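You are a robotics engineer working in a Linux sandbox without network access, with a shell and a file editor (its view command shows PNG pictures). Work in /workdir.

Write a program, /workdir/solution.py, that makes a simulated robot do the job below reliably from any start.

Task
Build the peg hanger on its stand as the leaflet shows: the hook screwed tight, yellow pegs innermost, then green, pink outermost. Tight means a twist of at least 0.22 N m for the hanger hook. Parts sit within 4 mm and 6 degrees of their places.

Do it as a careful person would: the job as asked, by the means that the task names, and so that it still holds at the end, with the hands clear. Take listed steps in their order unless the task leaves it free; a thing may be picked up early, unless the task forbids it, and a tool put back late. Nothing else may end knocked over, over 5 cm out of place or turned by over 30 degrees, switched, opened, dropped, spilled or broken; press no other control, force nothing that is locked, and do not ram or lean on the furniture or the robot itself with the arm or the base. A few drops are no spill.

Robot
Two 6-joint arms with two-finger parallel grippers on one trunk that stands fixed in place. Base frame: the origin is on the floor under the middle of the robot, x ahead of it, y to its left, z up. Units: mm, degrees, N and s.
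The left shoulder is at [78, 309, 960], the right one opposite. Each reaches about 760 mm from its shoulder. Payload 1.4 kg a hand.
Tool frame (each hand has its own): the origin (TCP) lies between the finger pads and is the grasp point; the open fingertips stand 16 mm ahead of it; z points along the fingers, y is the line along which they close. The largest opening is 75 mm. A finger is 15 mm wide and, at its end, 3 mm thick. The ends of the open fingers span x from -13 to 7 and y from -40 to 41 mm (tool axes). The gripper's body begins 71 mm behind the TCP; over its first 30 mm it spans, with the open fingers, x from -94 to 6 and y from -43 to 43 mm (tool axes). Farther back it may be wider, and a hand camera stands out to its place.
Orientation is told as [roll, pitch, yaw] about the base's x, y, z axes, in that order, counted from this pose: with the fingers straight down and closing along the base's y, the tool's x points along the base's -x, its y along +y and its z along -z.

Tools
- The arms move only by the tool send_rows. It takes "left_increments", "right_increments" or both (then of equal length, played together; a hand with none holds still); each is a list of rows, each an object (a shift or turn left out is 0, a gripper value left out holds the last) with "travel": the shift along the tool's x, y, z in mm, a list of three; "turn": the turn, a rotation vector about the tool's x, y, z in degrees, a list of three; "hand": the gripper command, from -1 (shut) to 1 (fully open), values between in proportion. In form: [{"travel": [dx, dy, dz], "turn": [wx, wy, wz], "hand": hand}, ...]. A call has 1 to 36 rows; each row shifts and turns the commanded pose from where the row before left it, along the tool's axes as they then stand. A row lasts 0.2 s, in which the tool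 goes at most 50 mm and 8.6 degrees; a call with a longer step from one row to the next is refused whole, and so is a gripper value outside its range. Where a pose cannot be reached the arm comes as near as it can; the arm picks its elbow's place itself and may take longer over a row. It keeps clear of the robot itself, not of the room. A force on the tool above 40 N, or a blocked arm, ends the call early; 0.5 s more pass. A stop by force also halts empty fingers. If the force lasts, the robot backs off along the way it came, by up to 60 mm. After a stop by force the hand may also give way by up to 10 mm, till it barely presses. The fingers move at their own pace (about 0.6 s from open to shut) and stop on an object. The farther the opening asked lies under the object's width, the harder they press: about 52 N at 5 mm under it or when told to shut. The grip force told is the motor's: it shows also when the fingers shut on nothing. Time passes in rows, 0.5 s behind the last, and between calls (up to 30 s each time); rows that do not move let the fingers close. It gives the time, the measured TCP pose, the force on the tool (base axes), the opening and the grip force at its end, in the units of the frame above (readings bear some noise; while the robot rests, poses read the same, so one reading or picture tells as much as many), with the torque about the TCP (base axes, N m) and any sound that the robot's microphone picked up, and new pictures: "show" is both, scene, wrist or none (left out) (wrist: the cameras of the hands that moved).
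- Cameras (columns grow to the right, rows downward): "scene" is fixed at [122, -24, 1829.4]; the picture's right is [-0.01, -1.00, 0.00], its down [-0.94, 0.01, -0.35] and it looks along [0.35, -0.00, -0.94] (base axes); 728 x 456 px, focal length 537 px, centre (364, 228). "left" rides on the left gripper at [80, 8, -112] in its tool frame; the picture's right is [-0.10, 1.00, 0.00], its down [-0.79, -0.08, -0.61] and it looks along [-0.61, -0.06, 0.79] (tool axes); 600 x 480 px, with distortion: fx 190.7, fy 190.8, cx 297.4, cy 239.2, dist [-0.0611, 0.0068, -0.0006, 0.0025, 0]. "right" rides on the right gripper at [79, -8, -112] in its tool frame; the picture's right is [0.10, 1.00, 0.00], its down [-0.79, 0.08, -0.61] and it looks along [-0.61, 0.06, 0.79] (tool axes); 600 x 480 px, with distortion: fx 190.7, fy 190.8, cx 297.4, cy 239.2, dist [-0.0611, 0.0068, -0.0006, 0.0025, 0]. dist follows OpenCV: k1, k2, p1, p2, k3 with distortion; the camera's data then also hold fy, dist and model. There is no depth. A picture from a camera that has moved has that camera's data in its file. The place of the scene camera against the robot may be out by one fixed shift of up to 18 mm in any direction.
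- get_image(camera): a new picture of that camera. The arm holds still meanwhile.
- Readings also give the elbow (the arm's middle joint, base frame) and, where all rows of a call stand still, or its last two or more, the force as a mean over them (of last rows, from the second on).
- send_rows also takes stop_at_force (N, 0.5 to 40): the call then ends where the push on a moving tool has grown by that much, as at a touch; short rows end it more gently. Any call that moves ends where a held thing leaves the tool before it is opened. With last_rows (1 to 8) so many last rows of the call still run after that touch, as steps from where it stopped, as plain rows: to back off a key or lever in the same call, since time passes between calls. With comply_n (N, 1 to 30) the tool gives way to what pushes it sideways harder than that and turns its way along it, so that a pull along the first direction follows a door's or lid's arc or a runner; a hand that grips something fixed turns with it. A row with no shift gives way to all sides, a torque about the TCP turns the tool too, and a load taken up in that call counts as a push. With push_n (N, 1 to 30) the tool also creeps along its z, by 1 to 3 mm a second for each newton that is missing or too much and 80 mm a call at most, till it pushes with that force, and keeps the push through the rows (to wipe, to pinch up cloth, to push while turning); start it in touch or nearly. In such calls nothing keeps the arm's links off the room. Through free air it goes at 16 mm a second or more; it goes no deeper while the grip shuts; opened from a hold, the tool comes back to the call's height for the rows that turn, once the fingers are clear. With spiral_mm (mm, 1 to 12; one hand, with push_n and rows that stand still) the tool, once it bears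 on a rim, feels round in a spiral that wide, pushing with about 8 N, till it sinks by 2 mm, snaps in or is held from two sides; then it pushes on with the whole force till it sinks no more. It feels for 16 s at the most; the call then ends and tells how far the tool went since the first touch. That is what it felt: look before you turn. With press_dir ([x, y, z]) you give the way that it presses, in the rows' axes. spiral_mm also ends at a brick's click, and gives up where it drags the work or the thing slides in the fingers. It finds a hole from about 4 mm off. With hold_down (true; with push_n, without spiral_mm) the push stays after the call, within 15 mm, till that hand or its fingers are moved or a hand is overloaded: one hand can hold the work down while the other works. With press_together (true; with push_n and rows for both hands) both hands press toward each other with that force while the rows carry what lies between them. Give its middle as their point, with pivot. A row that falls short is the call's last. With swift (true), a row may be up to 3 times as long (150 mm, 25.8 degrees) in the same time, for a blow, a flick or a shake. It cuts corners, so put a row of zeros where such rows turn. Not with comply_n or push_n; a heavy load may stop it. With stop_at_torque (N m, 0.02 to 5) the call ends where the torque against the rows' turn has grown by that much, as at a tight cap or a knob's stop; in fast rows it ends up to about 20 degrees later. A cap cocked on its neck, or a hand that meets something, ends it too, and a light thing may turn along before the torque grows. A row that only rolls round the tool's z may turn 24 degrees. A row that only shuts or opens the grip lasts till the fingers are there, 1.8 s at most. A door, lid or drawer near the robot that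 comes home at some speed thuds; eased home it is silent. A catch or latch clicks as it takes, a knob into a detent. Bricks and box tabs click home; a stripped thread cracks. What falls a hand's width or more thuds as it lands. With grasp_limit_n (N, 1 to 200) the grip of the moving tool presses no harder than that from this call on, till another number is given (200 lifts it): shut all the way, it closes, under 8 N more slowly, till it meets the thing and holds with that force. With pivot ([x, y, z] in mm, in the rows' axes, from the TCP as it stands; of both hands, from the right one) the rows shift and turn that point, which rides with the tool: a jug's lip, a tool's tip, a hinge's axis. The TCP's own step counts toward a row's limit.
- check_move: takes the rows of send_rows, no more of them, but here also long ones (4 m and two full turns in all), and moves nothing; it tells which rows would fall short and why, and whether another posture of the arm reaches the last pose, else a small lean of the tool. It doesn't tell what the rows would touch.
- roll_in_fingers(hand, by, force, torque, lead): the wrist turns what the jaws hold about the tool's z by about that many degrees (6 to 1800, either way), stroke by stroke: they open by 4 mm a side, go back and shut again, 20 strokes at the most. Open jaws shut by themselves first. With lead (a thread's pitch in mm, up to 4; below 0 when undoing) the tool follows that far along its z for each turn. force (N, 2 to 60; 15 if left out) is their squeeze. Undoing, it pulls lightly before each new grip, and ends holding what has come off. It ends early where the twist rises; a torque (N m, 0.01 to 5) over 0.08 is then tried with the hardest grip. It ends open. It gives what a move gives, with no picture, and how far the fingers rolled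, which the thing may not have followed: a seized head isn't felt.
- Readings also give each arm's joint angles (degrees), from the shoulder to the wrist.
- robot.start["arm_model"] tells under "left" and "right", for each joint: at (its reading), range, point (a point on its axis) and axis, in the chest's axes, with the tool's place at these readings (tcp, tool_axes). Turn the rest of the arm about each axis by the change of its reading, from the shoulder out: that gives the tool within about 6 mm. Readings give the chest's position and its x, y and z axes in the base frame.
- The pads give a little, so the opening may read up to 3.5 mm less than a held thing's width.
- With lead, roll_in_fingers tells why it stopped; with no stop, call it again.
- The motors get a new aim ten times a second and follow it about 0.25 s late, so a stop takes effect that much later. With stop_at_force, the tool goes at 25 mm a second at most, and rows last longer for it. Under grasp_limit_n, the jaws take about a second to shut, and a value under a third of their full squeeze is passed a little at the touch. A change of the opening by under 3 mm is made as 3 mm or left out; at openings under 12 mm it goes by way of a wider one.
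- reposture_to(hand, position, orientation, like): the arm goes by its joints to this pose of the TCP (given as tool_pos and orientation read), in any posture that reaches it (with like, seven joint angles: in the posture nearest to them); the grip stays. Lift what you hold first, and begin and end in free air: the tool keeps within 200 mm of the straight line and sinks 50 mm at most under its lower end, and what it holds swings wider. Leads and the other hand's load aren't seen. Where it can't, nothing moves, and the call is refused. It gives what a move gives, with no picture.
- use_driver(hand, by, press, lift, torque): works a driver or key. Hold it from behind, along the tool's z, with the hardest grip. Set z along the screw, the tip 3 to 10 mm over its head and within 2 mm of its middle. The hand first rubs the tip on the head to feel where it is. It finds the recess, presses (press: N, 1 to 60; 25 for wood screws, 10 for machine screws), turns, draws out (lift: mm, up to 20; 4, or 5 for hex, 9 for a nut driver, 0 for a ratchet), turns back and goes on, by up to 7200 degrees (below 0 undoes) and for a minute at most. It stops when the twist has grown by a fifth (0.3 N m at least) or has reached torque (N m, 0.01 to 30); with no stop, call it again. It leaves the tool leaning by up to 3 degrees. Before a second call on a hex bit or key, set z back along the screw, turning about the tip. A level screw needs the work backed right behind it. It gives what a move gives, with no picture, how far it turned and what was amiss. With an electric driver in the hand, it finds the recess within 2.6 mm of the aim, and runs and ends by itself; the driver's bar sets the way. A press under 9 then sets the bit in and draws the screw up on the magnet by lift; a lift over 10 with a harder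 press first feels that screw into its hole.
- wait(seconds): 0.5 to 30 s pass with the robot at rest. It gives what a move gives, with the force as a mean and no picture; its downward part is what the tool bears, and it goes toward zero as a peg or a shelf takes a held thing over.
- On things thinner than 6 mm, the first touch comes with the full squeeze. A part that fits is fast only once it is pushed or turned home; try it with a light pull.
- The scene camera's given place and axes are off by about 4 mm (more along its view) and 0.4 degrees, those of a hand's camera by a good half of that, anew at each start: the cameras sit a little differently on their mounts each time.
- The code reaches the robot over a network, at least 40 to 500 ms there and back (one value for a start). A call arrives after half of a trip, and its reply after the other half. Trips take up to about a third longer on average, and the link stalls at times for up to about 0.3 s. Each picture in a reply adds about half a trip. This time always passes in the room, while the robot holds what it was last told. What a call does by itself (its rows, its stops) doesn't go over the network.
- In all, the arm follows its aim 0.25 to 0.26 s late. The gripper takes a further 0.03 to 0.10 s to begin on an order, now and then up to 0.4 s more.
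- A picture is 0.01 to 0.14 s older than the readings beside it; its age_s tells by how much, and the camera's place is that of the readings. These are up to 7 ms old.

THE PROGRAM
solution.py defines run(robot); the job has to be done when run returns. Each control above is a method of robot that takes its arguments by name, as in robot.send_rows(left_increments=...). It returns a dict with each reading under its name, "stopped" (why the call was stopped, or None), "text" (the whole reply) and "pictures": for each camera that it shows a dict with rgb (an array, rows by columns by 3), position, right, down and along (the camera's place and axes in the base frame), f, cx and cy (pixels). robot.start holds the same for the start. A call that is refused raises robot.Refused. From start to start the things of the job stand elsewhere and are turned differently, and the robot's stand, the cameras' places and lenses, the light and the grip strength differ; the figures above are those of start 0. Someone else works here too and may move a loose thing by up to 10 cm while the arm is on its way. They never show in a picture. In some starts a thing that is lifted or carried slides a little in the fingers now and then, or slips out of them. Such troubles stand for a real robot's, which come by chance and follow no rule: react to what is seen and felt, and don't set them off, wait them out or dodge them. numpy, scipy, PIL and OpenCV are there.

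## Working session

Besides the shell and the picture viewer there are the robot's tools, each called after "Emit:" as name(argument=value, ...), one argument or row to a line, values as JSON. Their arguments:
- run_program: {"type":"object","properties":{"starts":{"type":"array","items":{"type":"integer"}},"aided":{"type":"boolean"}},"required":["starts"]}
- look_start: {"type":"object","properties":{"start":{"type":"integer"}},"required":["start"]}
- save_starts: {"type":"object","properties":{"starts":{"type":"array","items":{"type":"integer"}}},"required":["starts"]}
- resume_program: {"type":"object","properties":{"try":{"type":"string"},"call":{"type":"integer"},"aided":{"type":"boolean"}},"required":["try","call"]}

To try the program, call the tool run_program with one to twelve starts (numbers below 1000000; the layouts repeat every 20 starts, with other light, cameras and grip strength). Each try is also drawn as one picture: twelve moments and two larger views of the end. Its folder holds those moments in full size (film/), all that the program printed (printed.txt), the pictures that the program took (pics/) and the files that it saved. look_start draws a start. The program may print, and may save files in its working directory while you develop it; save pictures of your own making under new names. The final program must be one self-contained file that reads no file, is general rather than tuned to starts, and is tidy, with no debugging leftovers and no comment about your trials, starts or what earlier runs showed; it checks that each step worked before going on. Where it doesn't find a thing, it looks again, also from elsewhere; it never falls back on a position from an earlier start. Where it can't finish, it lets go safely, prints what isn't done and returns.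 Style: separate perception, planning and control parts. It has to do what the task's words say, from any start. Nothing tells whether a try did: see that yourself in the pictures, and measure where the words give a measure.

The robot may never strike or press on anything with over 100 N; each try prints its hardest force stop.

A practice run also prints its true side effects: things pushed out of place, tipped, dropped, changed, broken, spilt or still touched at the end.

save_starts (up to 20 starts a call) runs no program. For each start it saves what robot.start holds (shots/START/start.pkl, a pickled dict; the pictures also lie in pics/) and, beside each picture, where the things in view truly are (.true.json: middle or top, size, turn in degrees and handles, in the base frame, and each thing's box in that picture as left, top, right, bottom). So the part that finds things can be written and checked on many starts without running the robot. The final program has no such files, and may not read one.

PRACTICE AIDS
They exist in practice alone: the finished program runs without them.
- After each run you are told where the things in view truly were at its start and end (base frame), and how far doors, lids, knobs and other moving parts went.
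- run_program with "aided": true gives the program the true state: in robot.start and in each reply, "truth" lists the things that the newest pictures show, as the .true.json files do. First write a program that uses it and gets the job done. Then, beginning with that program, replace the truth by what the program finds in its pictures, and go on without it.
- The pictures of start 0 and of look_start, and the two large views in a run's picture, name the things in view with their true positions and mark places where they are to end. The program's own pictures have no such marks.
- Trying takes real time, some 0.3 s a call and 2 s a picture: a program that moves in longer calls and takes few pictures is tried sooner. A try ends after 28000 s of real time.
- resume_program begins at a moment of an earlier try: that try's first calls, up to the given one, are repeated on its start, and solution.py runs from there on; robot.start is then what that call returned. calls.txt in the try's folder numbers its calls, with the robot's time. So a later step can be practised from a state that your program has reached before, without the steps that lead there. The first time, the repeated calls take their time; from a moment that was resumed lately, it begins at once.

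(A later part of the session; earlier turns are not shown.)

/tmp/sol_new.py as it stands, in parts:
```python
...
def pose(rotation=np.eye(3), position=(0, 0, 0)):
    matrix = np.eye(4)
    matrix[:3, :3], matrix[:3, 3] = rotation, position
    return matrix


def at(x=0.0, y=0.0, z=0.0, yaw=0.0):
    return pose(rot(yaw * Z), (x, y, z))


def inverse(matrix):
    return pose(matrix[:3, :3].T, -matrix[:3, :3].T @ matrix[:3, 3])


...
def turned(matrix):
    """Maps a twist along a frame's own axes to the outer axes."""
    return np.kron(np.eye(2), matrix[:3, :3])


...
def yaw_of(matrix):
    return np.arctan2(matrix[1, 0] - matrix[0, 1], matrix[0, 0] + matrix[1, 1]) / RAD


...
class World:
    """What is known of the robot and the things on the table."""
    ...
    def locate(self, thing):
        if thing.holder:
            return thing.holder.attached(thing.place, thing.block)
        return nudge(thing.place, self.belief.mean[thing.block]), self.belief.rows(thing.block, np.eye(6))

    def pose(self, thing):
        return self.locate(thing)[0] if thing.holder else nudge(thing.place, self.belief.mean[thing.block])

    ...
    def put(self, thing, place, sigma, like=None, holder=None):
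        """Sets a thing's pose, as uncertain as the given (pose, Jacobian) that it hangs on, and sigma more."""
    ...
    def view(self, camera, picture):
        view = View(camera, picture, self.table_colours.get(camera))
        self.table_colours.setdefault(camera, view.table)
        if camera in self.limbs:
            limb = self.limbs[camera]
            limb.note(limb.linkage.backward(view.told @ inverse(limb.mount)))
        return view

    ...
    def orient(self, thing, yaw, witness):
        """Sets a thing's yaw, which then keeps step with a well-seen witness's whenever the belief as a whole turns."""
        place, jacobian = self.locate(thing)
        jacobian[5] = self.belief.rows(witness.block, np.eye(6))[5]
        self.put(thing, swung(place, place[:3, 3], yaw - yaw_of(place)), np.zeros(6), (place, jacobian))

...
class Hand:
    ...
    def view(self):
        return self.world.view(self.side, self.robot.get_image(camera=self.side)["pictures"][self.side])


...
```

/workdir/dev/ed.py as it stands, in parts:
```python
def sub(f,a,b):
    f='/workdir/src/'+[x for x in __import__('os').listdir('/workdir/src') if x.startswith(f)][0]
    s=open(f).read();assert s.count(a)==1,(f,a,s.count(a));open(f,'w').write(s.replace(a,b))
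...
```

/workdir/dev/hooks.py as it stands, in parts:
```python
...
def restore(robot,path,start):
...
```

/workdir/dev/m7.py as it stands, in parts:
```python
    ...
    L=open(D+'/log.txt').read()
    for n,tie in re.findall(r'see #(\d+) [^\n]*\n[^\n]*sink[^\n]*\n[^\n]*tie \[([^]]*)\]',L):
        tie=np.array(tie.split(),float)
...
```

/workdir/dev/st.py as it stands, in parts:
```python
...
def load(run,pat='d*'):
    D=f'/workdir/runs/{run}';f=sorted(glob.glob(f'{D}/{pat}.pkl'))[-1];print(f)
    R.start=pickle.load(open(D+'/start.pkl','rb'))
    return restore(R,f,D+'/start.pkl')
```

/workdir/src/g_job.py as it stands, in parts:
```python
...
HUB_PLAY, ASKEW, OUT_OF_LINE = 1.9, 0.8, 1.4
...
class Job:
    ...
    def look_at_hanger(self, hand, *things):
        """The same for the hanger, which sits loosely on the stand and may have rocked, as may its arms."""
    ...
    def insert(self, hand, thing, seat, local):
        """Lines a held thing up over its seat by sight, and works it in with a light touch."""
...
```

```bash
cd /workdir && cp src_069/g_job.py src/g_job.py && python3 - <<'E'
import sys;sys.path.insert(0,'dev')
from ed import sub
sub('g_','''HUB_PLAY, ASKEW, OUT_OF_LINE = 1.9, 0.9, 1.4
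''','''HUB_PLAY, ASKEW, OUT_OF_LINE = 1.9, 0.8, 1.4
# How far the turning hook drags the arms round from square.
DRAG = 2.25
''')
sub('g_','''                seen = self.look_at_hanger(hand, self.hook)[self.hook]
                tool = pose(upright''','''                seen = self.look_at_hanger(hand, self.hook, passing=[self.rack])[self.hook]
                tool = pose(upright''')
sub('g_','''    def look_at_hanger(self, hand, *things):''','''    def look_at_hanger(self, hand, *things, passing=()):''')
sub('g_','''passing=frame[::-1])''','''passing=[*frame[::-1], *passing])''')
sub('g_','''        The hook drags the hub to the end of its play, which tells how the tenon under it is turned.
        """
        world, before = self.world, hand.tool()
        self.dragged.append(world.pose(self.hub))
''','''        The hook's early turns drag the hub to the end of its play, which tells how the tenon under it is turned.
        """
        world, before = self.world, hand.tool()
        self.dragged.append(self.hub_by_arms())
''')
sub('g_','''            hub = world.pose(self.hub)
            end = yaw_of(hub) + np.median([yaw_of(inverse(hub) @ other) for other in self.dragged])
            world.orient(self.stand, end + HUB_PLAY, self.rack)
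''','''            hub, early = world.pose(self.hub), self.dragged[1:7] or self.dragged
            end = yaw_of(hub) + np.median([yaw_of(inverse(hub) @ other) for other in early])
            world.orient(self.stand, end + DRAG, self.rack)
''')
sub('g_','''    def pull_tight(self, hand, centre):''','''    def hub_by_arms(self):
        """The hub's pose, with the yaw that its long arms tell."""
        hub = self.world.pose(self.hub)
        turns = [yaw_of(inverse(hub @ arm.seat.poses[0]) @ self.world.pose(arm)) for arm in self.arms if arm.seat]
        return hub @ at(yaw=sum(turns) / len(self.arms))

    def pull_tight(self, hand, centre):''')
E
diff -r src_069 src -x __pycache__; python3 dev/build.py /tmp/sol_new.py; sed -n 1,12p dev/rp.py; cat /tmp/t17.py | head -30; head -20 dev/lib.py 2>/dev/null; ls dev
```

```text
diff -r -x __pycache__ src_069/g_job.py src/g_job.py
18c18,20
< HUB_PLAY, ASKEW, OUT_OF_LINE = 1.9, 0.9, 1.4
---
> HUB_PLAY, ASKEW, OUT_OF_LINE = 1.9, 0.8, 1.4
> # How far the turning hook drags the arms round from square.
> DRAG = 2.25
218c220
<                 seen = self.look_at_hanger(hand, self.hook)[self.hook]
---
>                 seen = self.look_at_hanger(hand, self.hook, passing=[self.rack])[self.hook]
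239c241
<         The hook drags the hub to the end of its play, which tells how the tenon under it is turned.
---
>         The hook's early turns drag the hub to the end of its play, which tells how the tenon under it is turned.
242c244
<         self.dragged.append(world.pose(self.hub))
---
>         self.dragged.append(self.hub_by_arms())
248,250c250,252
<             hub = world.pose(self.hub)
<             end = yaw_of(hub) + np.median([yaw_of(inverse(hub) @ other) for other in self.dragged])
<             world.orient(self.stand, end + HUB_PLAY, self.rack)
---
>             hub, early = world.pose(self.hub), self.dragged[1:7] or self.dragged
>             end = yaw_of(hub) + np.median([yaw_of(inverse(hub) @ other) for other in early])
>             world.orient(self.stand, end + DRAG, self.rack)
261a264,269
>     def hub_by_arms(self):
>         """The hub's pose, with the yaw that its long arms tell."""
>         hub = self.world.pose(self.hub)
>         turns = [yaw_of(inverse(hub @ arm.seat.poses[0]) @ self.world.pose(arm)) for arm in self.arms if arm.seat]
>         return hub @ at(yaw=sum(turns) / len(self.arms))
> 
457c465
<     def look_at_hanger(self, hand, *things):
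---
>     def look_at_hanger(self, hand, *things, passing=()):
467c475
<         seen = self.look(hand, *things, passing=frame[::-1])
---
>         seen = self.look(hand, *things, passing=[*frame[::-1], *passing])
/tmp/sol_new.py 2612 lines; longest 139
"""replays the survey of a built run from its pictures: rp.py run start"""
import sys,os,glob,json;sys.path.insert(0,'/workdir/dev')
os.chdir('/tmp')
import hooks
from hooks import *
from PIL import Image
def picture(f):
    d=json.load(open(f[:-4]+'.json'));d['rgb']=np.array(Image.open(f).convert('RGB'));return d
def replay(run,start):
    fs=sorted(glob.glob(f'/workdir/runs/{run}_start{start}/pics/*.png'),key=lambda f:int(f.split('/')[-1].split('_')[0]))[3:]
    class R:
        Refused=Exception
import glob,pickle,numpy as np
np.set_printoptions(suppress=True,linewidth=220,precision=1)
R={}
for f in sorted(glob.glob('/tmp/t16/*.pkl')):
    d,m,o,r=pickle.load(open(f,'rb'))
    if o is not None:R.setdefault(d[14:-1],{})[m]=o
R={k:v for k,v in R.items() if len(v)==2}
for k,v in R.items():o=v[1];print('%-16s'%k,o[:,0]-o[:,1],'arms',o[-1,3:]-o[-1,1])
for m in(0,1):
    for name,f in dict(median=np.median,q35=lambda x:np.percentile(x,35),q20=lambda x:np.percentile(x,20),first=lambda x:np.median(x[:12]),last=lambda x:np.median(x[-10:]),last4=lambda x:np.median(x[-4:])).items():
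        e=np.array([f(v[m][:,0])-v[m][-1,1] for v in R.values()]);e2=np.array([f(v[m][:,0])-v[m][-1,2] for v in R.values()]);print(m,name,len(e),'%.2f %.2f | %.2f %.2f'%(e.mean(),e.std(),e2.mean(),e2.std()))
"""loads the source pieces into one namespace"""
import glob,sys,pickle,time
for _f in sorted(glob.glob('/workdir/src/[a-z]_*.py')):
    exec(compile(open(_f).read(),_f,'exec'),globals())
np.set_printoptions(suppress=True,linewidth=200,precision=2)
def overlay(view,items,sc=2,crop=None,screens=()):
    im=cv2.resize(view.image.astype(np.uint8),None,fx=sc,fy=sc,interpolation=cv2.INTER_CUBIC)
    for it in items:
        part,M=it[:2];col=it[2] if len(it)>2 else (255,0,0)
        pts=Matcher(view,part,'blue',[s for s in screens if not(s[0] is part.body and np.allclose(s[1],M,atol=12))]).features(M).points
        for p in view.project(apply(M,pts)):cv2.circle(im,tuple(np.round(((p+.5)*sc-.5)*16).astype(int)),11,col,-1,cv2.LINE_AA,4)
    if view.camera!='scene':im=im[::-1,::-1]
    if crop:im=im[crop[1]*sc:crop[3]*sc,crop[0]*sc:crop[2]*sc]
    return np.ascontiguousarray(im)
def tile(ims,cols,out):
    from PIL import Image
    h=max(i.shape[0] for i in ims);w=max(i.shape[1] for i in ims);W=np.zeros((h*((len(ims)+cols-1)//cols),w*cols,3),np.uint8)
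    for i,m in enumerate(ims):W[i//cols*h:i//cols*h+m.shape[0],i%cols*w:i%cols*w+m.shape[1]]=m
    Image.fromarray(W).save(out)
def yawof(M):return np.degrees(np.arctan2(M[1,0],M[0,0]))
__pycache__
ba.py
ba0.pkl
ba1.pkl
ba2.pkl
ba3.pkl
build.py
chk.py
col.py
ed.py
ends.py
fq.py
full.py
h1.py
h2.py
h3.py
h4.py
h5.py
h6.py
h7.py
h8.py
h9.py
held.pkl
hooks.py
hubonly.py
j1.py
j2.py
k1.py
k2.py
k3.py
k4.py
k5.py
k6.py
k7.py
kin.py
lib.py
m1.py
m10.py
m11.py
m12.py
m2.py
m3.py
m4.py
m5.py
m6.py
m7.py
m8.py
m9.py
models.py
mont.py
n1.py
n10.py
n11.py
n12.py
n13.py
n14.py
n15.py
n16.py
n17.py
n18.py
n19.py
n2.py
n20.py
n21.py
n22.py
n23.py
n24.py
n3.py
n4.py
n5.py
n6.py
n7.py
n8.py
n9.py
obs_026_start47.pkl
obs_027_start63.pkl
obs_028_start58.pkl
obs_028_start67.pkl
obs_028_start68.pkl
obs_028_start73.pkl
p1.py
p2.py
q1.py
q2.pkl
q2.py
q3.py
r247.py
reach.py
res.py
rob.py
rp.py
s1.py
s2.py
s20_arms.pkl
s20_c4.pkl
s20_n7.pkl
s20_start.pkl
s20_tight.pkl
s20_turned.pkl
s243.pkl
s247.pkl
sb.sh
st.py
t1.py
t10.py
t11.py
t12.py
t13.py
t14.py
t15.py
t16.py
t2.py
t3.py
t4.py
t5.py
t6.py
t7.py
t8.py
t9.py
truth.py
vis.py
vw.py
yaws.py
zoom.py
```

```bash
cd /workdir && cat > /tmp/t21.py <<'E'
import sys,os;sys.path.insert(0,'/workdir/dev')
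os.environ['OMP_NUM_THREADS']=os.environ['OPENBLAS_NUM_THREADS']='1'
os.chdir('/tmp')
import hooks
from hooks import *
import glob,re
World.measure=hooks._measure;lib.TRACE=lambda *a:None;lib.LOG=lambda *a:None
def pic(v):
    T=v['told'];return dict(rgb=cv2.imdecode(v['jpg'],1),position=T[:3,3],right=T[:3,0],down=T[:3,1],along=T[:3,2],f=v['focal'][0],fy=v['focal'][1],cx=v['middle'][0]+.5,cy=v['middle'][1]+.5,dist=v['dist'])
def one(d):
    class R:
        Refused=Exception
        start=pickle.load(open(d+'start.pkl','rb'))
    J=restore(R,glob.glob(d+'d0*screw_the_hook_tight_1.pkl')[0],d+'start.pkl');W=J.world;h=J.hands['left'];J.dragged=[J.hub_by_arms()]
    L=open(d+'log.txt').read();L=L[L.index('screw_the_hook_tight_1'):L.index('hang_the_yellow_pegs_1')].splitlines()
    for l in L:
        m=re.match(r'   see #(\d+)',l)
        if m:
            v=pickle.load(open(d+'v%03d.pkl'%int(m[1]),'rb'))
            if v['camera']!='left':continue
            h.view=lambda:W.view('left',pic(v));h.limb.opening=v['tools']['left'][1]
            P={n:p for n,c,p,*_ in v['things']};hub=W.locate(J.hub)
            W.put(J.hook,hub[0]@inverse(P['hub'])@P['hook'],(.5,.5,.7,.7,.7,3),hub);J.hook.seat=J.stud
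            J.look_at_hanger(h,J.hook,passing=[J.rack])
        elif '] stroke' in l:J.dragged.append(J.hub_by_arms())
    hub,early=W.pose(J.hub),J.dragged[1:7]
    end=yaw_of(hub)+np.median([yaw_of(inverse(hub)@o) for o in early])+DRAG
    b=W.pose(J.rack)[:3,3]-W.pose(J.stand)[:3,3]
    return end%90-45-np.degrees(np.arctan2(b[1],b[0])-np.arctan2(-300,-25))
cv2.setNumThreads(0)
ds=[f[:f.rindex('/')+1] for f in sorted(glob.glob('/workdir/runs/06[03]*/d0*screw_the_hook_tight_1.pkl'),reverse=True)][int(sys.argv[1])::2][:4]
for d in ds:print(d[14:],'%.2f'%one(d),flush=True)
E
(timeout 400 python3 /tmp/t21.py 0 > /tmp/o0 2>&1 & timeout 400 python3 /tmp/t21.py 1 > /tmp/o1 2>&1; wait); cat /tmp/o0 /tmp/o1
```

```text
063_start702354/ 0.35
063_start247/ 0.07
063_start237/ -0.24
063_start235/ -0.05
063_start48213/ -0.09
063_start238/ 0.22
063_start236/ -0.36
063_start234/ 0.06
```

```bash
cd /workdir && python3 dev/build.py && cp solution.py solution_072.py && rm -rf src_072 && cp -r src src_072 && python3 -m py_compile solution.py && grep -nE "LOG|DUMP|TRACE|NOTE|open\(|pickle|truth" solution.py; diff solution_069.py solution.py | grep -c '^[<>]'
```

```text
/workdir/solution.py 2612 lines; longest 139
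26
```

Emit:
run_program(
  starts=[280,284,285,286,287,288,289,290,291,295,297,303],
)

```text
start 280: the program ran to its end; ended at 2068 s after 770 calls; force stops 0; side effects: none; picture: runs/072_start280/film.png
truly, at the start (base frame, mm): hanger hub middle [551.0, 158.0, 765.0], turned -94.0 degrees; hanger arm middle [414.0, 295.0, 761.0], turned -74.0 degrees; hanger arm middle [462.0, 308.0, 761.0], turned -74.0 degrees; hanger arm middle [510.0, 322.0, 761.0], turned -74.0 degrees; hanger arm middle [558.0, 336.0, 761.0], turned -74.0 degrees; hanging peg middle [510.0, -369.0, 797.0], turned -90.0 degrees; hanging peg middle [460.0, -231.0, 797.0], turned -90.0 degrees; hanging peg middle [460.0, -369.0, 797.0], turned -90.0 degrees; hanging peg middle [560.0, -369.0, 797.0], turned -90.0 degrees; hanging peg middle [460.0, -323.0, 797.0], turned -90.0 degrees; hanging peg middle [510.0, -277.0, 797.0], turned -90.0 degrees; hanging peg middle [560.0, -231.0, 797.0], turned -90.0 degrees; hanging peg middle [510.0, -231.0, 797.0], turned -90.0 degrees; hanging peg middle [560.0, -277.0, 797.0], turned -90.0 degrees; hanging peg middle [560.0, -323.0, 797.0], turned -90.0 degrees; hanging peg middle [460.0, -277.0, 797.0], turned -90.0 degrees
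truly, at the end (base frame, mm): hanger hub middle [535.0, 0.0, 850.0], turned -135.0 degrees; hanger arm middle [472.0, 61.0, 848.0], turned 136.0 degrees; hanger arm middle [597.0, -63.0, 848.0], turned -45.0 degrees; hanger arm middle [597.0, 62.0, 848.0], turned 45.0 degrees; hanger arm middle [473.0, -63.0, 848.0], turned -135.0 degrees; hanging peg middle [583.0, -49.0, 830.0], turned -58.0 degrees; hanging peg middle [583.0, 47.0, 830.0], turned -89.0 degrees; hanging peg middle [487.0, -48.0, 830.0], turned -89.0 degrees; hanging peg middle [486.0, 47.0, 830.0], turned -59.0 degrees; hanging peg middle [458.0, -77.0, 830.0], turned -72.0 degrees; hanging peg middle [611.0, -77.0, 830.0], turned -14.0 degrees; hanging peg middle [458.0, 76.0, 830.0], turned -58.0 degrees; hanging peg middle [612.0, 76.0, 830.0], turned -104.0 degrees; hanging peg middle [429.0, 103.0, 830.0], turned -121.0 degrees; hanging peg middle [639.0, -106.0, 830.0], turned -110.0 degrees; hanging peg middle [639.0, 104.0, 830.0], turned -106.0 degrees

start 284: the program ran to its end; ended at 2528 s after 837 calls; force stops 0; side effects: none; picture: runs/072_start284/film.png
truly, at the start (base frame, mm): hanger hub middle [689.0, 192.0, 765.0], turned -118.0 degrees; hanger arm middle [410.0, 333.0, 761.0], turned -123.0 degrees; hanger arm middle [452.0, 305.0, 761.0], turned -123.0 degrees; hanger arm middle [494.0, 278.0, 761.0], turned -123.0 degrees; hanger arm middle [535.0, 251.0, 761.0], turned -123.0 degrees; hanging peg middle [510.0, -369.0, 797.0], turned -90.0 degrees; hanging peg middle [460.0, -231.0, 797.0], turned -90.0 degrees; hanging peg middle [460.0, -369.0, 797.0], turned -90.0 degrees; hanging peg middle [560.0, -369.0, 797.0], turned -90.0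 degrees; hanging peg middle [460.0, -323.0, 797.0], turned -90.0 degrees; hanging peg middle [510.0, -277.0, 797.0], turned -90.0 degrees; hanging peg middle [560.0, -231.0, 797.0], turned -90.0 degrees; hanging peg middle [510.0, -231.0, 797.0], turned -90.0 degrees; hanging peg middle [560.0, -277.0, 797.0], turned -90.0 degrees; hanging peg middle [560.0, -323.0, 797.0], turned -90.0 degrees; hanging peg middle [460.0, -277.0, 797.0], turned -90.0 degrees
truly, at the end (base frame, mm): hanger hub middle [535.0, 0.0, 850.0], turned -135.0 degrees; hanger arm middle [597.0, -62.0, 848.0], turned -45.0 degrees; hanger arm middle [597.0, 62.0, 848.0], turned 45.0 degrees; hanger arm middle [472.0, 62.0, 848.0], turned 135.0 degrees; hanger arm middle [473.0, -62.0, 848.0], turned -135.0 degrees; hanging peg middle [583.0, -48.0, 830.0], turned -107.0 degrees; hanging peg middle [583.0, 48.0, 830.0], turned -88.0 degrees; hanging peg middle [486.0, -48.0, 830.0], turned -72.0 degrees; hanging peg middle [486.0, 48.0, 830.0], turned -73.0 degrees; hanging peg middle [458.0, -76.0, 830.0], turned -122.0 degrees; hanging peg middle [457.0, 76.0, 830.0], turned -58.0 degrees; hanging peg middle [611.0, -76.0, 830.0], turned -61.0 degrees; hanging peg middle [611.0, 77.0, 830.0], turned -119.0 degrees; hanging peg middle [430.0, 105.0, 830.0], turned -105.0 degrees; hanging peg middle [639.0, -105.0, 830.0], turned -45.0 degrees; hanging peg middle [640.0, 106.0, 830.0], turned -105.0 degrees

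start 285: the program ran to its end; ended at 2317 s after 816 calls; force stops 0; side effects: none; picture: runs/072_start285/film.png
truly, at the start (base frame, mm): hanger hub middle [651.0, 237.0, 765.0], turned -115.0 degrees; hanger arm middle [398.0, 186.0, 761.0], turned -54.0 degrees; hanger arm middle [438.0, 216.0, 761.0], turned -54.0 degrees; hanger arm middle [479.0, 245.0, 761.0], turned -54.0 degrees; hanger arm middle [519.0, 275.0, 761.0], turned -54.0 degrees; hanging peg middle [510.0, -369.0, 797.0], turned -90.0 degrees; hanging peg middle [460.0, -231.0, 797.0], turned -90.0 degrees; hanging peg middle [460.0, -369.0, 797.0], turned -90.0 degrees; hanging peg middle [560.0, -369.0, 797.0], turned -90.0 degrees; hanging peg middle [460.0, -323.0, 797.0], turned -90.0 degrees; hanging peg middle [510.0, -277.0, 797.0], turned -90.0 degrees; hanging peg middle [560.0, -231.0, 797.0], turned -90.0 degrees; hanging peg middle [510.0, -231.0, 797.0], turned -90.0 degrees; hanging peg middle [560.0, -277.0, 797.0], turned -90.0 degrees; hanging peg middle [560.0, -323.0, 797.0], turned -90.0 degrees; hanging peg middle [460.0, -277.0, 797.0], turned -90.0 degrees
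truly, at the end (base frame, mm): hanger hub middle [535.0, 0.0, 850.0], turned -134.0 degrees; hanger arm middle [596.0, 63.0, 848.0], turned 46.0 degrees; hanger arm middle [471.0, 61.0, 848.0], turned 136.0 degrees; hanger arm middle [473.0, -63.0, 848.0], turned -135.0 degrees; hanger arm middle [597.0, -62.0, 848.0], turned -45.0 degrees; hanging peg middle [583.0, -49.0, 830.0], turned -88.0 degrees; hanging peg middle [583.0, 49.0, 830.0], turned -92.0 degrees; hanging peg middle [486.0, 47.0, 830.0], turned -78.0 degrees; hanging peg middle [487.0, -48.0, 830.0], turned -121.0 degrees; hanging peg middle [457.0, 75.0, 830.0], turned -29.0 degrees; hanging peg middle [459.0, -76.0, 830.0], turned -30.0 degrees; hanging peg middle [611.0, -77.0, 830.0], turned -106.0 degrees; hanging peg middle [610.0, 77.0, 830.0], turned -101.0 degrees; hanging peg middle [431.0, -105.0, 830.0], turned -91.0 degrees; hanging peg middle [638.0, -105.0, 830.0], turned -120.0 degrees; hanging peg middle [638.0, 105.0, 830.0], turned -100.0 degrees

start 286: the program ran to its end; ended at 2342 s after 808 calls; force stops 0; side effects: none; picture: runs/072_start286/film.png
truly, at the start (base frame, mm): hanger hub middle [682.0, 204.0, 765.0], turned -54.0 degrees; hanger arm middle [413.0, 324.0, 761.0], turned -80.0 degrees; hanger arm middle [462.0, 332.0, 761.0], turned -80.0 degrees; hanger arm middle [511.0, 341.0, 761.0], turned -80.0 degrees; hanger arm middle [561.0, 349.0, 761.0], turned -80.0 degrees; hanging peg middle [510.0, -369.0, 797.0], turned -90.0 degrees; hanging peg middle [460.0, -231.0, 797.0], turned -90.0 degrees; hanging peg middle [460.0, -369.0, 797.0], turned -90.0 degrees; hanging peg middle [560.0, -369.0, 797.0], turned -90.0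 degrees; hanging peg middle [460.0, -323.0, 797.0], turned -90.0 degrees; hanging peg middle [510.0, -277.0, 797.0], turned -90.0 degrees; hanging peg middle [560.0, -231.0, 797.0], turned -90.0 degrees; hanging peg middle [510.0, -231.0, 797.0], turned -90.0 degrees; hanging peg middle [560.0, -277.0, 797.0], turned -90.0 degrees; hanging peg middle [560.0, -323.0, 797.0], turned -90.0 degrees; hanging peg middle [460.0, -277.0, 797.0], turned -90.0 degrees
truly, at the end (base frame, mm): hanger hub middle [535.0, 0.0, 850.0], turned -135.0 degrees; hanger arm middle [597.0, 62.0, 848.0], turned 45.0 degrees; hanger arm middle [473.0, 62.0, 848.0], turned 135.0 degrees; hanger arm middle [597.0, -62.0, 848.0], turned -45.0 degrees; hanger arm middle [472.0, -61.0, 848.0], turned -135.0 degrees; hanging peg middle [582.0, -48.0, 830.0], turned -90.0 degrees; hanging peg middle [583.0, 48.0, 830.0], turned -86.0 degrees; hanging peg middle [486.0, -47.0, 830.0], turned -76.0 degrees; hanging peg middle [486.0, 48.0, 830.0], turned -54.0 degrees; hanging peg middle [458.0, -75.0, 830.0], turned -88.0 degrees; hanging peg middle [611.0, -76.0, 830.0], turned -32.0 degrees; hanging peg middle [458.0, 76.0, 830.0], turned -62.0 degrees; hanging peg middle [611.0, 77.0, 830.0], turned -99.0 degrees; hanging peg middle [430.0, 104.0, 830.0], turned -107.0 degrees; hanging peg middle [639.0, -106.0, 830.0], turned -106.0 degrees; hanging peg middle [639.0, 105.0, 830.0], turned -103.0 degrees

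start 287: the program ran to its end; ended at 2458 s after 836 calls; force stops 0; side effects: none; picture: runs/072_start287/film.png
truly, at the start (base frame, mm): hanger hub middle [668.0, 192.0, 765.0], turned -52.0 degrees; hanger arm middle [408.0, 336.0, 761.0], turned -118.0 degrees; hanger arm middle [452.0, 312.0, 761.0], turned -118.0 degrees; hanger arm middle [496.0, 288.0, 761.0], turned -118.0 degrees; hanger arm middle [540.0, 265.0, 761.0], turned -118.0 degrees; hanging peg middle [510.0, -369.0, 797.0], turned -90.0 degrees; hanging peg middle [460.0, -231.0, 797.0], turned -90.0 degrees; hanging peg middle [460.0, -369.0, 797.0], turned -90.0 degrees; hanging peg middle [560.0, -369.0, 797.0], turned -90.0 degrees; hanging peg middle [460.0, -323.0, 797.0], turned -90.0 degrees; hanging peg middle [510.0, -277.0, 797.0], turned -90.0 degrees; hanging peg middle [560.0, -231.0, 797.0], turned -90.0 degrees; hanging peg middle [510.0, -231.0, 797.0], turned -90.0 degrees; hanging peg middle [560.0, -277.0, 797.0], turned -90.0 degrees; hanging peg middle [560.0, -323.0, 797.0], turned -90.0 degrees; hanging peg middle [460.0, -277.0, 797.0], turned -90.0 degrees
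truly, at the end (base frame, mm): hanger hub middle [535.0, 0.0, 850.0], turned -134.0 degrees; hanger arm middle [597.0, 63.0, 848.0], turned 46.0 degrees; hanger arm middle [473.0, -62.0, 848.0], turned -135.0 degrees; hanger arm middle [597.0, -62.0, 848.0], turned -45.0 degrees; hanger arm middle [472.0, 62.0, 848.0], turned 136.0 degrees; hanging peg middle [583.0, -49.0, 830.0], turned -77.0 degrees; hanging peg middle [582.0, 49.0, 830.0], turned -92.0 degrees; hanging peg middle [486.0, 48.0, 830.0], turned -75.0 degrees; hanging peg middle [487.0, -48.0, 830.0], turned -121.0 degrees; hanging peg middle [458.0, 75.0, 830.0], turned -29.0 degrees; hanging peg middle [459.0, -76.0, 830.0], turned -29.0 degrees; hanging peg middle [611.0, -77.0, 830.0], turned -70.0 degrees; hanging peg middle [611.0, 78.0, 830.0], turned -132.0 degrees; hanging peg middle [430.0, -105.0, 830.0], turned -135.0 degrees; hanging peg middle [429.0, 104.0, 830.0], turned -57.0 degrees; hanging peg middle [639.0, 106.0, 830.0], turned -108.0 degrees

start 288: the program ran to its end; ended at 2227 s after 786 calls; force stops 0; side effects: none; picture: runs/072_start288/film.png
truly, at the start (base frame, mm): hanger hub middle [698.0, 226.0, 765.0], turned -108.0 degrees; hanger arm middle [379.0, 240.0, 761.0], turned -67.0 degrees; hanger arm middle [425.0, 260.0, 761.0], turned -67.0 degrees; hanger arm middle [471.0, 279.0, 761.0], turned -67.0 degrees; hanger arm middle [517.0, 299.0, 761.0], turned -67.0 degrees; hanging peg middle [510.0, -369.0, 797.0], turned -90.0 degrees; hanging peg middle [460.0, -231.0, 797.0], turned -90.0 degrees; hanging peg middle [460.0, -369.0, 797.0], turned -90.0 degrees; hanging peg middle [560.0, -369.0, 797.0], turned -90.0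 degrees; hanging peg middle [460.0, -323.0, 797.0], turned -90.0 degrees; hanging peg middle [510.0, -277.0, 797.0], turned -90.0 degrees; hanging peg middle [560.0, -231.0, 797.0], turned -90.0 degrees; hanging peg middle [510.0, -231.0, 797.0], turned -90.0 degrees; hanging peg middle [560.0, -277.0, 797.0], turned -90.0 degrees; hanging peg middle [560.0, -323.0, 797.0], turned -90.0 degrees; hanging peg middle [460.0, -277.0, 797.0], turned -90.0 degrees
truly, at the end (base frame, mm): hanger hub middle [535.0, 0.0, 850.0], turned -135.0 degrees; hanger arm middle [472.0, -62.0, 848.0], turned -135.0 degrees; hanger arm middle [597.0, 62.0, 848.0], turned 45.0 degrees; hanger arm middle [597.0, -62.0, 848.0], turned -45.0 degrees; hanger arm middle [473.0, 63.0, 848.0], turned 135.0 degrees; hanging peg middle [583.0, -47.0, 830.0], turned -90.0 degrees; hanging peg middle [583.0, 49.0, 830.0], turned -94.0 degrees; hanging peg middle [487.0, -48.0, 830.0], turned -124.0 degrees; hanging peg middle [487.0, 49.0, 830.0], turned -14.0 degrees; hanging peg middle [458.0, -76.0, 830.0], turned -87.0 degrees; hanging peg middle [611.0, -77.0, 830.0], turned -105.0 degrees; hanging peg middle [459.0, 77.0, 830.0], turned -104.0 degrees; hanging peg middle [612.0, 76.0, 830.0], turned -133.0 degrees; hanging peg middle [430.0, -104.0, 830.0], turned -152.0 degrees; hanging peg middle [431.0, 106.0, 830.0], turned -89.0 degrees; hanging peg middle [640.0, 105.0, 830.0], turned -90.0 degrees

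start 289: the program ran to its end; ended at 2009 s after 752 calls; force stops 0; side effects: none; picture: runs/072_start289/film.png
truly, at the start (base frame, mm): hanger hub middle [718.0, 238.0, 765.0], turned -112.0 degrees; hanger arm middle [402.0, 309.0, 761.0], turned -117.0 degrees; hanger arm middle [446.0, 286.0, 761.0], turned -117.0 degrees; hanger arm middle [491.0, 263.0, 761.0], turned -117.0 degrees; hanger arm middle [535.0, 240.0, 761.0], turned -117.0 degrees; hanging peg middle [510.0, -369.0, 797.0], turned -90.0 degrees; hanging peg middle [460.0, -231.0, 797.0], turned -90.0 degrees; hanging peg middle [460.0, -369.0, 797.0], turned -90.0 degrees; hanging peg middle [560.0, -369.0, 797.0], turned -90.0 degrees; hanging peg middle [460.0, -323.0, 797.0], turned -90.0 degrees; hanging peg middle [510.0, -277.0, 797.0], turned -90.0 degrees; hanging peg middle [560.0, -231.0, 797.0], turned -90.0 degrees; hanging peg middle [510.0, -231.0, 797.0], turned -90.0 degrees; hanging peg middle [560.0, -277.0, 797.0], turned -90.0 degrees; hanging peg middle [560.0, -323.0, 797.0], turned -90.0 degrees; hanging peg middle [460.0, -277.0, 797.0], turned -90.0 degrees
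truly, at the end (base frame, mm): hanger hub middle [535.0, 0.0, 850.0], turned -135.0 degrees; hanger arm middle [596.0, -63.0, 848.0], turned -45.0 degrees; hanger arm middle [472.0, -62.0, 848.0], turned -135.0 degrees; hanger arm middle [597.0, 62.0, 848.0], turned 45.0 degrees; hanger arm middle [472.0, 61.0, 848.0], turned 136.0 degrees; hanging peg middle [582.0, -48.0, 830.0], turned -92.0 degrees; hanging peg middle [583.0, 48.0, 830.0], turned -89.0 degrees; hanging peg middle [487.0, -48.0, 830.0], turned -88.0 degrees; hanging peg middle [486.0, 47.0, 830.0], turned -54.0 degrees; hanging peg middle [458.0, -76.0, 830.0], turned -71.0 degrees; hanging peg middle [457.0, 75.0, 830.0], turned -12.0 degrees; hanging peg middle [611.0, -76.0, 830.0], turned -103.0 degrees; hanging peg middle [611.0, 77.0, 830.0], turned -105.0 degrees; hanging peg middle [638.0, -105.0, 830.0], turned -138.0 degrees; hanging peg middle [428.0, 104.0, 830.0], turned -119.0 degrees; hanging peg middle [639.0, 104.0, 830.0], turned -89.0 degrees

start 290: the program ran to its end; ended at 2119 s after 785 calls; force stops 0; side effects: none; picture: runs/072_start290/film.png
truly, at the start (base frame, mm): hanger hub middle [536.0, 104.0, 765.0], turned -84.0 degrees; hanger arm middle [394.0, 306.0, 761.0], turned -85.0 degrees; hanger arm middle [444.0, 310.0, 761.0], turned -85.0 degrees; hanger arm middle [493.0, 314.0, 761.0], turned -85.0 degrees; hanger arm middle [543.0, 318.0, 761.0], turned -85.0 degrees; hanging peg middle [510.0, -369.0, 797.0], turned -90.0 degrees; hanging peg middle [460.0, -231.0, 797.0], turned -90.0 degrees; hanging peg middle [460.0, -369.0, 797.0], turned -90.0 degrees; hanging peg middle [560.0, -369.0, 797.0], turned -90.0 degrees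; hanging peg middle [460.0, -323.0, 797.0], turned -90.0 degrees; hanging peg middle [510.0, -277.0, 797.0], turned -90.0 degrees; hanging peg middle [560.0, -231.0, 797.0], turned -90.0 degrees; hanging peg middle [510.0, -231.0, 797.0], turned -90.0 degrees; hanging peg middle [560.0, -277.0, 797.0], turned -90.0 degrees; hanging peg middle [560.0, -323.0, 797.0], turned -90.0 degrees; hanging peg middle [460.0, -277.0, 797.0], turned -90.0 degrees
truly, at the end (base frame, mm): hanger hub middle [535.0, 0.0, 850.0], turned -135.0 degrees; hanger arm middle [472.0, -62.0, 848.0], turned -136.0 degrees; hanger arm middle [597.0, 62.0, 848.0], turned 45.0 degrees; hanger arm middle [472.0, 61.0, 848.0], turned 136.0 degrees; hanger arm middle [597.0, -62.0, 848.0], turned -44.0 degrees; hanging peg middle [487.0, -47.0, 830.0], turned -103.0 degrees; hanging peg middle [583.0, 48.0, 830.0], turned -90.0 degrees; hanging peg middle [486.0, 48.0, 830.0], turned -79.0 degrees; hanging peg middle [583.0, -48.0, 830.0], turned -53.0 degrees; hanging peg middle [457.0, 75.0, 830.0], turned -119.0 degrees; hanging peg middle [612.0, -76.0, 830.0], turned -22.0 degrees; hanging peg middle [458.0, -76.0, 830.0], turned -66.0 degrees; hanging peg middle [611.0, 76.0, 830.0], turned -104.0 degrees; hanging peg middle [640.0, -104.0, 830.0], turned -64.0 degrees; hanging peg middle [430.0, -103.0, 830.0], turned -61.0 degrees; hanging peg middle [639.0, 105.0, 830.0], turned -91.0 degrees

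start 291: the program ran to its end; ended at 2494 s after 861 calls; force stops 0; side effects: none; picture: runs/072_start291/film.png
truly, at the start (base frame, mm): hanger hub middle [596.0, 220.0, 765.0], turned -91.0 degrees; hanger arm middle [361.0, 341.0, 761.0], turned -93.0 degrees; hanger arm middle [411.0, 339.0, 761.0], turned -93.0 degrees; hanger arm middle [461.0, 337.0, 761.0], turned -93.0 degrees; hanger arm middle [511.0, 334.0, 761.0], turned -93.0 degrees; hanging peg middle [510.0, -369.0, 797.0], turned -90.0 degrees; hanging peg middle [460.0, -231.0, 797.0], turned -90.0 degrees; hanging peg middle [460.0, -369.0, 797.0], turned -90.0 degrees; hanging peg middle [560.0, -369.0, 797.0], turned -90.0 degrees; hanging peg middle [460.0, -323.0, 797.0], turned -90.0 degrees; hanging peg middle [510.0, -277.0, 797.0], turned -90.0 degrees; hanging peg middle [560.0, -231.0, 797.0], turned -90.0 degrees; hanging peg middle [510.0, -231.0, 797.0], turned -90.0 degrees; hanging peg middle [560.0, -277.0, 797.0], turned -90.0 degrees; hanging peg middle [560.0, -323.0, 797.0], turned -90.0 degrees; hanging peg middle [460.0, -277.0, 797.0], turned -90.0 degrees
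truly, at the end (base frame, mm): hanger hub middle [535.0, 0.0, 850.0], turned -135.0 degrees; hanger arm middle [473.0, 62.0, 848.0], turned 136.0 degrees; hanger arm middle [598.0, 62.0, 848.0], turned 45.0 degrees; hanger arm middle [473.0, -62.0, 848.0], turned -135.0 degrees; hanger arm middle [597.0, -63.0, 848.0], turned -46.0 degrees; hanging peg middle [488.0, -48.0, 830.0], turned -95.0 degrees; hanging peg middle [584.0, 48.0, 830.0], turned -89.0 degrees; hanging peg middle [487.0, 48.0, 830.0], turned -81.0 degrees; hanging peg middle [584.0, -48.0, 830.0], turned -91.0 degrees; hanging peg middle [458.0, 76.0, 830.0], turned -74.0 degrees; hanging peg middle [611.0, -77.0, 830.0], turned -50.0 degrees; hanging peg middle [459.0, -76.0, 830.0], turned -61.0 degrees; hanging peg middle [612.0, 77.0, 830.0], turned -133.0 degrees; hanging peg middle [430.0, 104.0, 830.0], turned -105.0 degrees; hanging peg middle [431.0, -104.0, 830.0], turned -61.0 degrees; hanging peg middle [640.0, 106.0, 830.0], turned -89.0 degrees

start 295: the program ran to its end; ended at 2077 s after 739 calls; force stops 0; side effects: none; picture: runs/072_start295/film.png
truly, at the start (base frame, mm): hanger hub middle [660.0, 101.0, 765.0], turned -94.0 degrees; hanger arm middle [416.0, 307.0, 761.0], turned -103.0 degrees; hanger arm middle [465.0, 295.0, 761.0], turned -103.0 degrees; hanger arm middle [514.0, 284.0, 761.0], turned -103.0 degrees; hanger arm middle [562.0, 273.0, 761.0], turned -103.0 degrees; hanging peg middle [510.0, -369.0, 797.0], turned -90.0 degrees; hanging peg middle [460.0, -231.0, 797.0], turned -90.0 degrees; hanging peg middle [460.0, -369.0, 797.0], turned -90.0 degrees; hanging peg middle [560.0, -369.0, 797.0], turned -90.0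 degrees; hanging peg middle [460.0, -323.0, 797.0], turned -90.0 degrees; hanging peg middle [510.0, -277.0, 797.0], turned -90.0 degrees; hanging peg middle [560.0, -231.0, 797.0], turned -90.0 degrees; hanging peg middle [510.0, -231.0, 797.0], turned -90.0 degrees; hanging peg middle [560.0, -277.0, 797.0], turned -90.0 degrees; hanging peg middle [560.0, -323.0, 797.0], turned -90.0 degrees; hanging peg middle [460.0, -277.0, 797.0], turned -90.0 degrees
truly, at the end (base frame, mm): hanger hub middle [535.0, 0.0, 850.0], turned -135.0 degrees; hanger arm middle [597.0, 62.0, 848.0], turned 45.0 degrees; hanger arm middle [472.0, 61.0, 848.0], turned 136.0 degrees; hanger arm middle [597.0, -63.0, 848.0], turned -45.0 degrees; hanger arm middle [473.0, -62.0, 848.0], turned -135.0 degrees; hanging peg middle [487.0, 48.0, 830.0], turned -105.0 degrees; hanging peg middle [583.0, 48.0, 830.0], turned -89.0 degrees; hanging peg middle [487.0, -48.0, 830.0], turned -74.0 degrees; hanging peg middle [583.0, -48.0, 830.0], turned -90.0 degrees; hanging peg middle [459.0, -76.0, 830.0], turned -89.0 degrees; hanging peg middle [611.0, -77.0, 830.0], turned -15.0 degrees; hanging peg middle [458.0, 75.0, 830.0], turned -106.0 degrees; hanging peg middle [612.0, 76.0, 830.0], turned -134.0 degrees; hanging peg middle [429.0, 104.0, 830.0], turned -120.0 degrees; hanging peg middle [639.0, -105.0, 830.0], turned -107.0 degrees; hanging peg middle [640.0, 104.0, 830.0], turned -105.0 degrees

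start 297: the program ran to its end; ended at 2376 s after 806 calls; force stops 0; side effects: none; picture: runs/072_start297/film.png
truly, at the start (base frame, mm): hanger hub middle [782.0, 181.0, 765.0], turned -89.0 degrees; hanger arm middle [372.0, 231.0, 761.0], turned -111.0 degrees; hanger arm middle [418.0, 213.0, 761.0], turned -111.0 degrees; hanger arm middle [465.0, 195.0, 761.0], turned -111.0 degrees; hanger arm middle [512.0, 177.0, 761.0], turned -111.0 degrees; hanging peg middle [510.0, -369.0, 797.0], turned -90.0 degrees; hanging peg middle [460.0, -231.0, 797.0], turned -90.0 degrees; hanging peg middle [460.0, -369.0, 797.0], turned -90.0 degrees; hanging peg middle [560.0, -369.0, 797.0], turned -90.0 degrees; hanging peg middle [460.0, -323.0, 797.0], turned -90.0 degrees; hanging peg middle [510.0, -277.0, 797.0], turned -90.0 degrees; hanging peg middle [560.0, -231.0, 797.0], turned -90.0 degrees; hanging peg middle [510.0, -231.0, 797.0], turned -90.0 degrees; hanging peg middle [560.0, -277.0, 797.0], turned -90.0 degrees; hanging peg middle [560.0, -323.0, 797.0], turned -90.0 degrees; hanging peg middle [460.0, -277.0, 797.0], turned -90.0 degrees
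truly, at the end (base frame, mm): hanger hub middle [536.0, 0.0, 850.0], turned -135.0 degrees; hanger arm middle [473.0, -62.0, 848.0], turned -135.0 degrees; hanger arm middle [473.0, 62.0, 848.0], turned 135.0 degrees; hanger arm middle [597.0, 63.0, 848.0], turned 46.0 degrees; hanger arm middle [597.0, -63.0, 848.0], turned -45.0 degrees; hanging peg middle [487.0, -48.0, 830.0], turned -121.0 degrees; hanging peg middle [583.0, 49.0, 830.0], turned -83.0 degrees; hanging peg middle [488.0, 48.0, 830.0], turned -118.0 degrees; hanging peg middle [584.0, -49.0, 830.0], turned -91.0 degrees; hanging peg middle [612.0, -77.0, 830.0], turned -111.0 degrees; hanging peg middle [458.0, 76.0, 830.0], turned -104.0 degrees; hanging peg middle [459.0, -76.0, 830.0], turned -60.0 degrees; hanging peg middle [611.0, 77.0, 830.0], turned -132.0 degrees; hanging peg middle [431.0, -105.0, 830.0], turned -125.0 degrees; hanging peg middle [639.0, -106.0, 830.0], turned -47.0 degrees; hanging peg middle [638.0, 106.0, 830.0], turned -87.0 degrees

start 303: the program ran to its end; ended at 2370 s after 833 calls; force stops 0; side effects: none; picture: runs/072_start303/film.png
truly, at the start (base frame, mm): hanger hub middle [666.0, 200.0, 765.0], turned -71.0 degrees; hanger arm middle [395.0, 251.0, 761.0], turned -81.0 degrees; hanger arm middle [444.0, 259.0, 761.0], turned -81.0 degrees; hanger arm middle [494.0, 266.0, 761.0], turned -81.0 degrees; hanger arm middle [543.0, 274.0, 761.0], turned -81.0 degrees; hanging peg middle [510.0, -369.0, 797.0], turned -90.0 degrees; hanging peg middle [460.0, -231.0, 797.0], turned -90.0 degrees; hanging peg middle [460.0, -369.0, 797.0], turned -90.0 degrees; hanging peg middle [560.0, -369.0, 797.0], turned -90.0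 degrees; hanging peg middle [460.0, -323.0, 797.0], turned -90.0 degrees; hanging peg middle [510.0, -277.0, 797.0], turned -90.0 degrees; hanging peg middle [560.0, -231.0, 797.0], turned -90.0 degrees; hanging peg middle [510.0, -231.0, 797.0], turned -90.0 degrees; hanging peg middle [560.0, -277.0, 797.0], turned -90.0 degrees; hanging peg middle [560.0, -323.0, 797.0], turned -90.0 degrees; hanging peg middle [460.0, -277.0, 797.0], turned -90.0 degrees
truly, at the end (base frame, mm): hanger hub middle [535.0, 0.0, 850.0], turned -135.0 degrees; hanger arm middle [473.0, 63.0, 848.0], turned 135.0 degrees; hanger arm middle [598.0, 62.0, 848.0], turned 44.0 degrees; hanger arm middle [598.0, -61.0, 848.0], turned -45.0 degrees; hanger arm middle [473.0, -62.0, 848.0], turned -135.0 degrees; hanging peg middle [584.0, -48.0, 830.0], turned -78.0 degrees; hanging peg middle [583.0, 48.0, 830.0], turned -93.0 degrees; hanging peg middle [487.0, 49.0, 830.0], turned -107.0 degrees; hanging peg middle [487.0, -48.0, 830.0], turned -104.0 degrees; hanging peg middle [612.0, -76.0, 830.0], turned -29.0 degrees; hanging peg middle [459.0, 76.0, 830.0], turned -13.0 degrees; hanging peg middle [459.0, -76.0, 830.0], turned -77.0 degrees; hanging peg middle [613.0, 76.0, 830.0], turned -107.0 degrees; hanging peg middle [430.0, 105.0, 830.0], turned -30.0 degrees; hanging peg middle [640.0, -104.0, 830.0], turned -105.0 degrees; hanging peg middle [642.0, 104.0, 830.0], turned -105.0 degrees
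```

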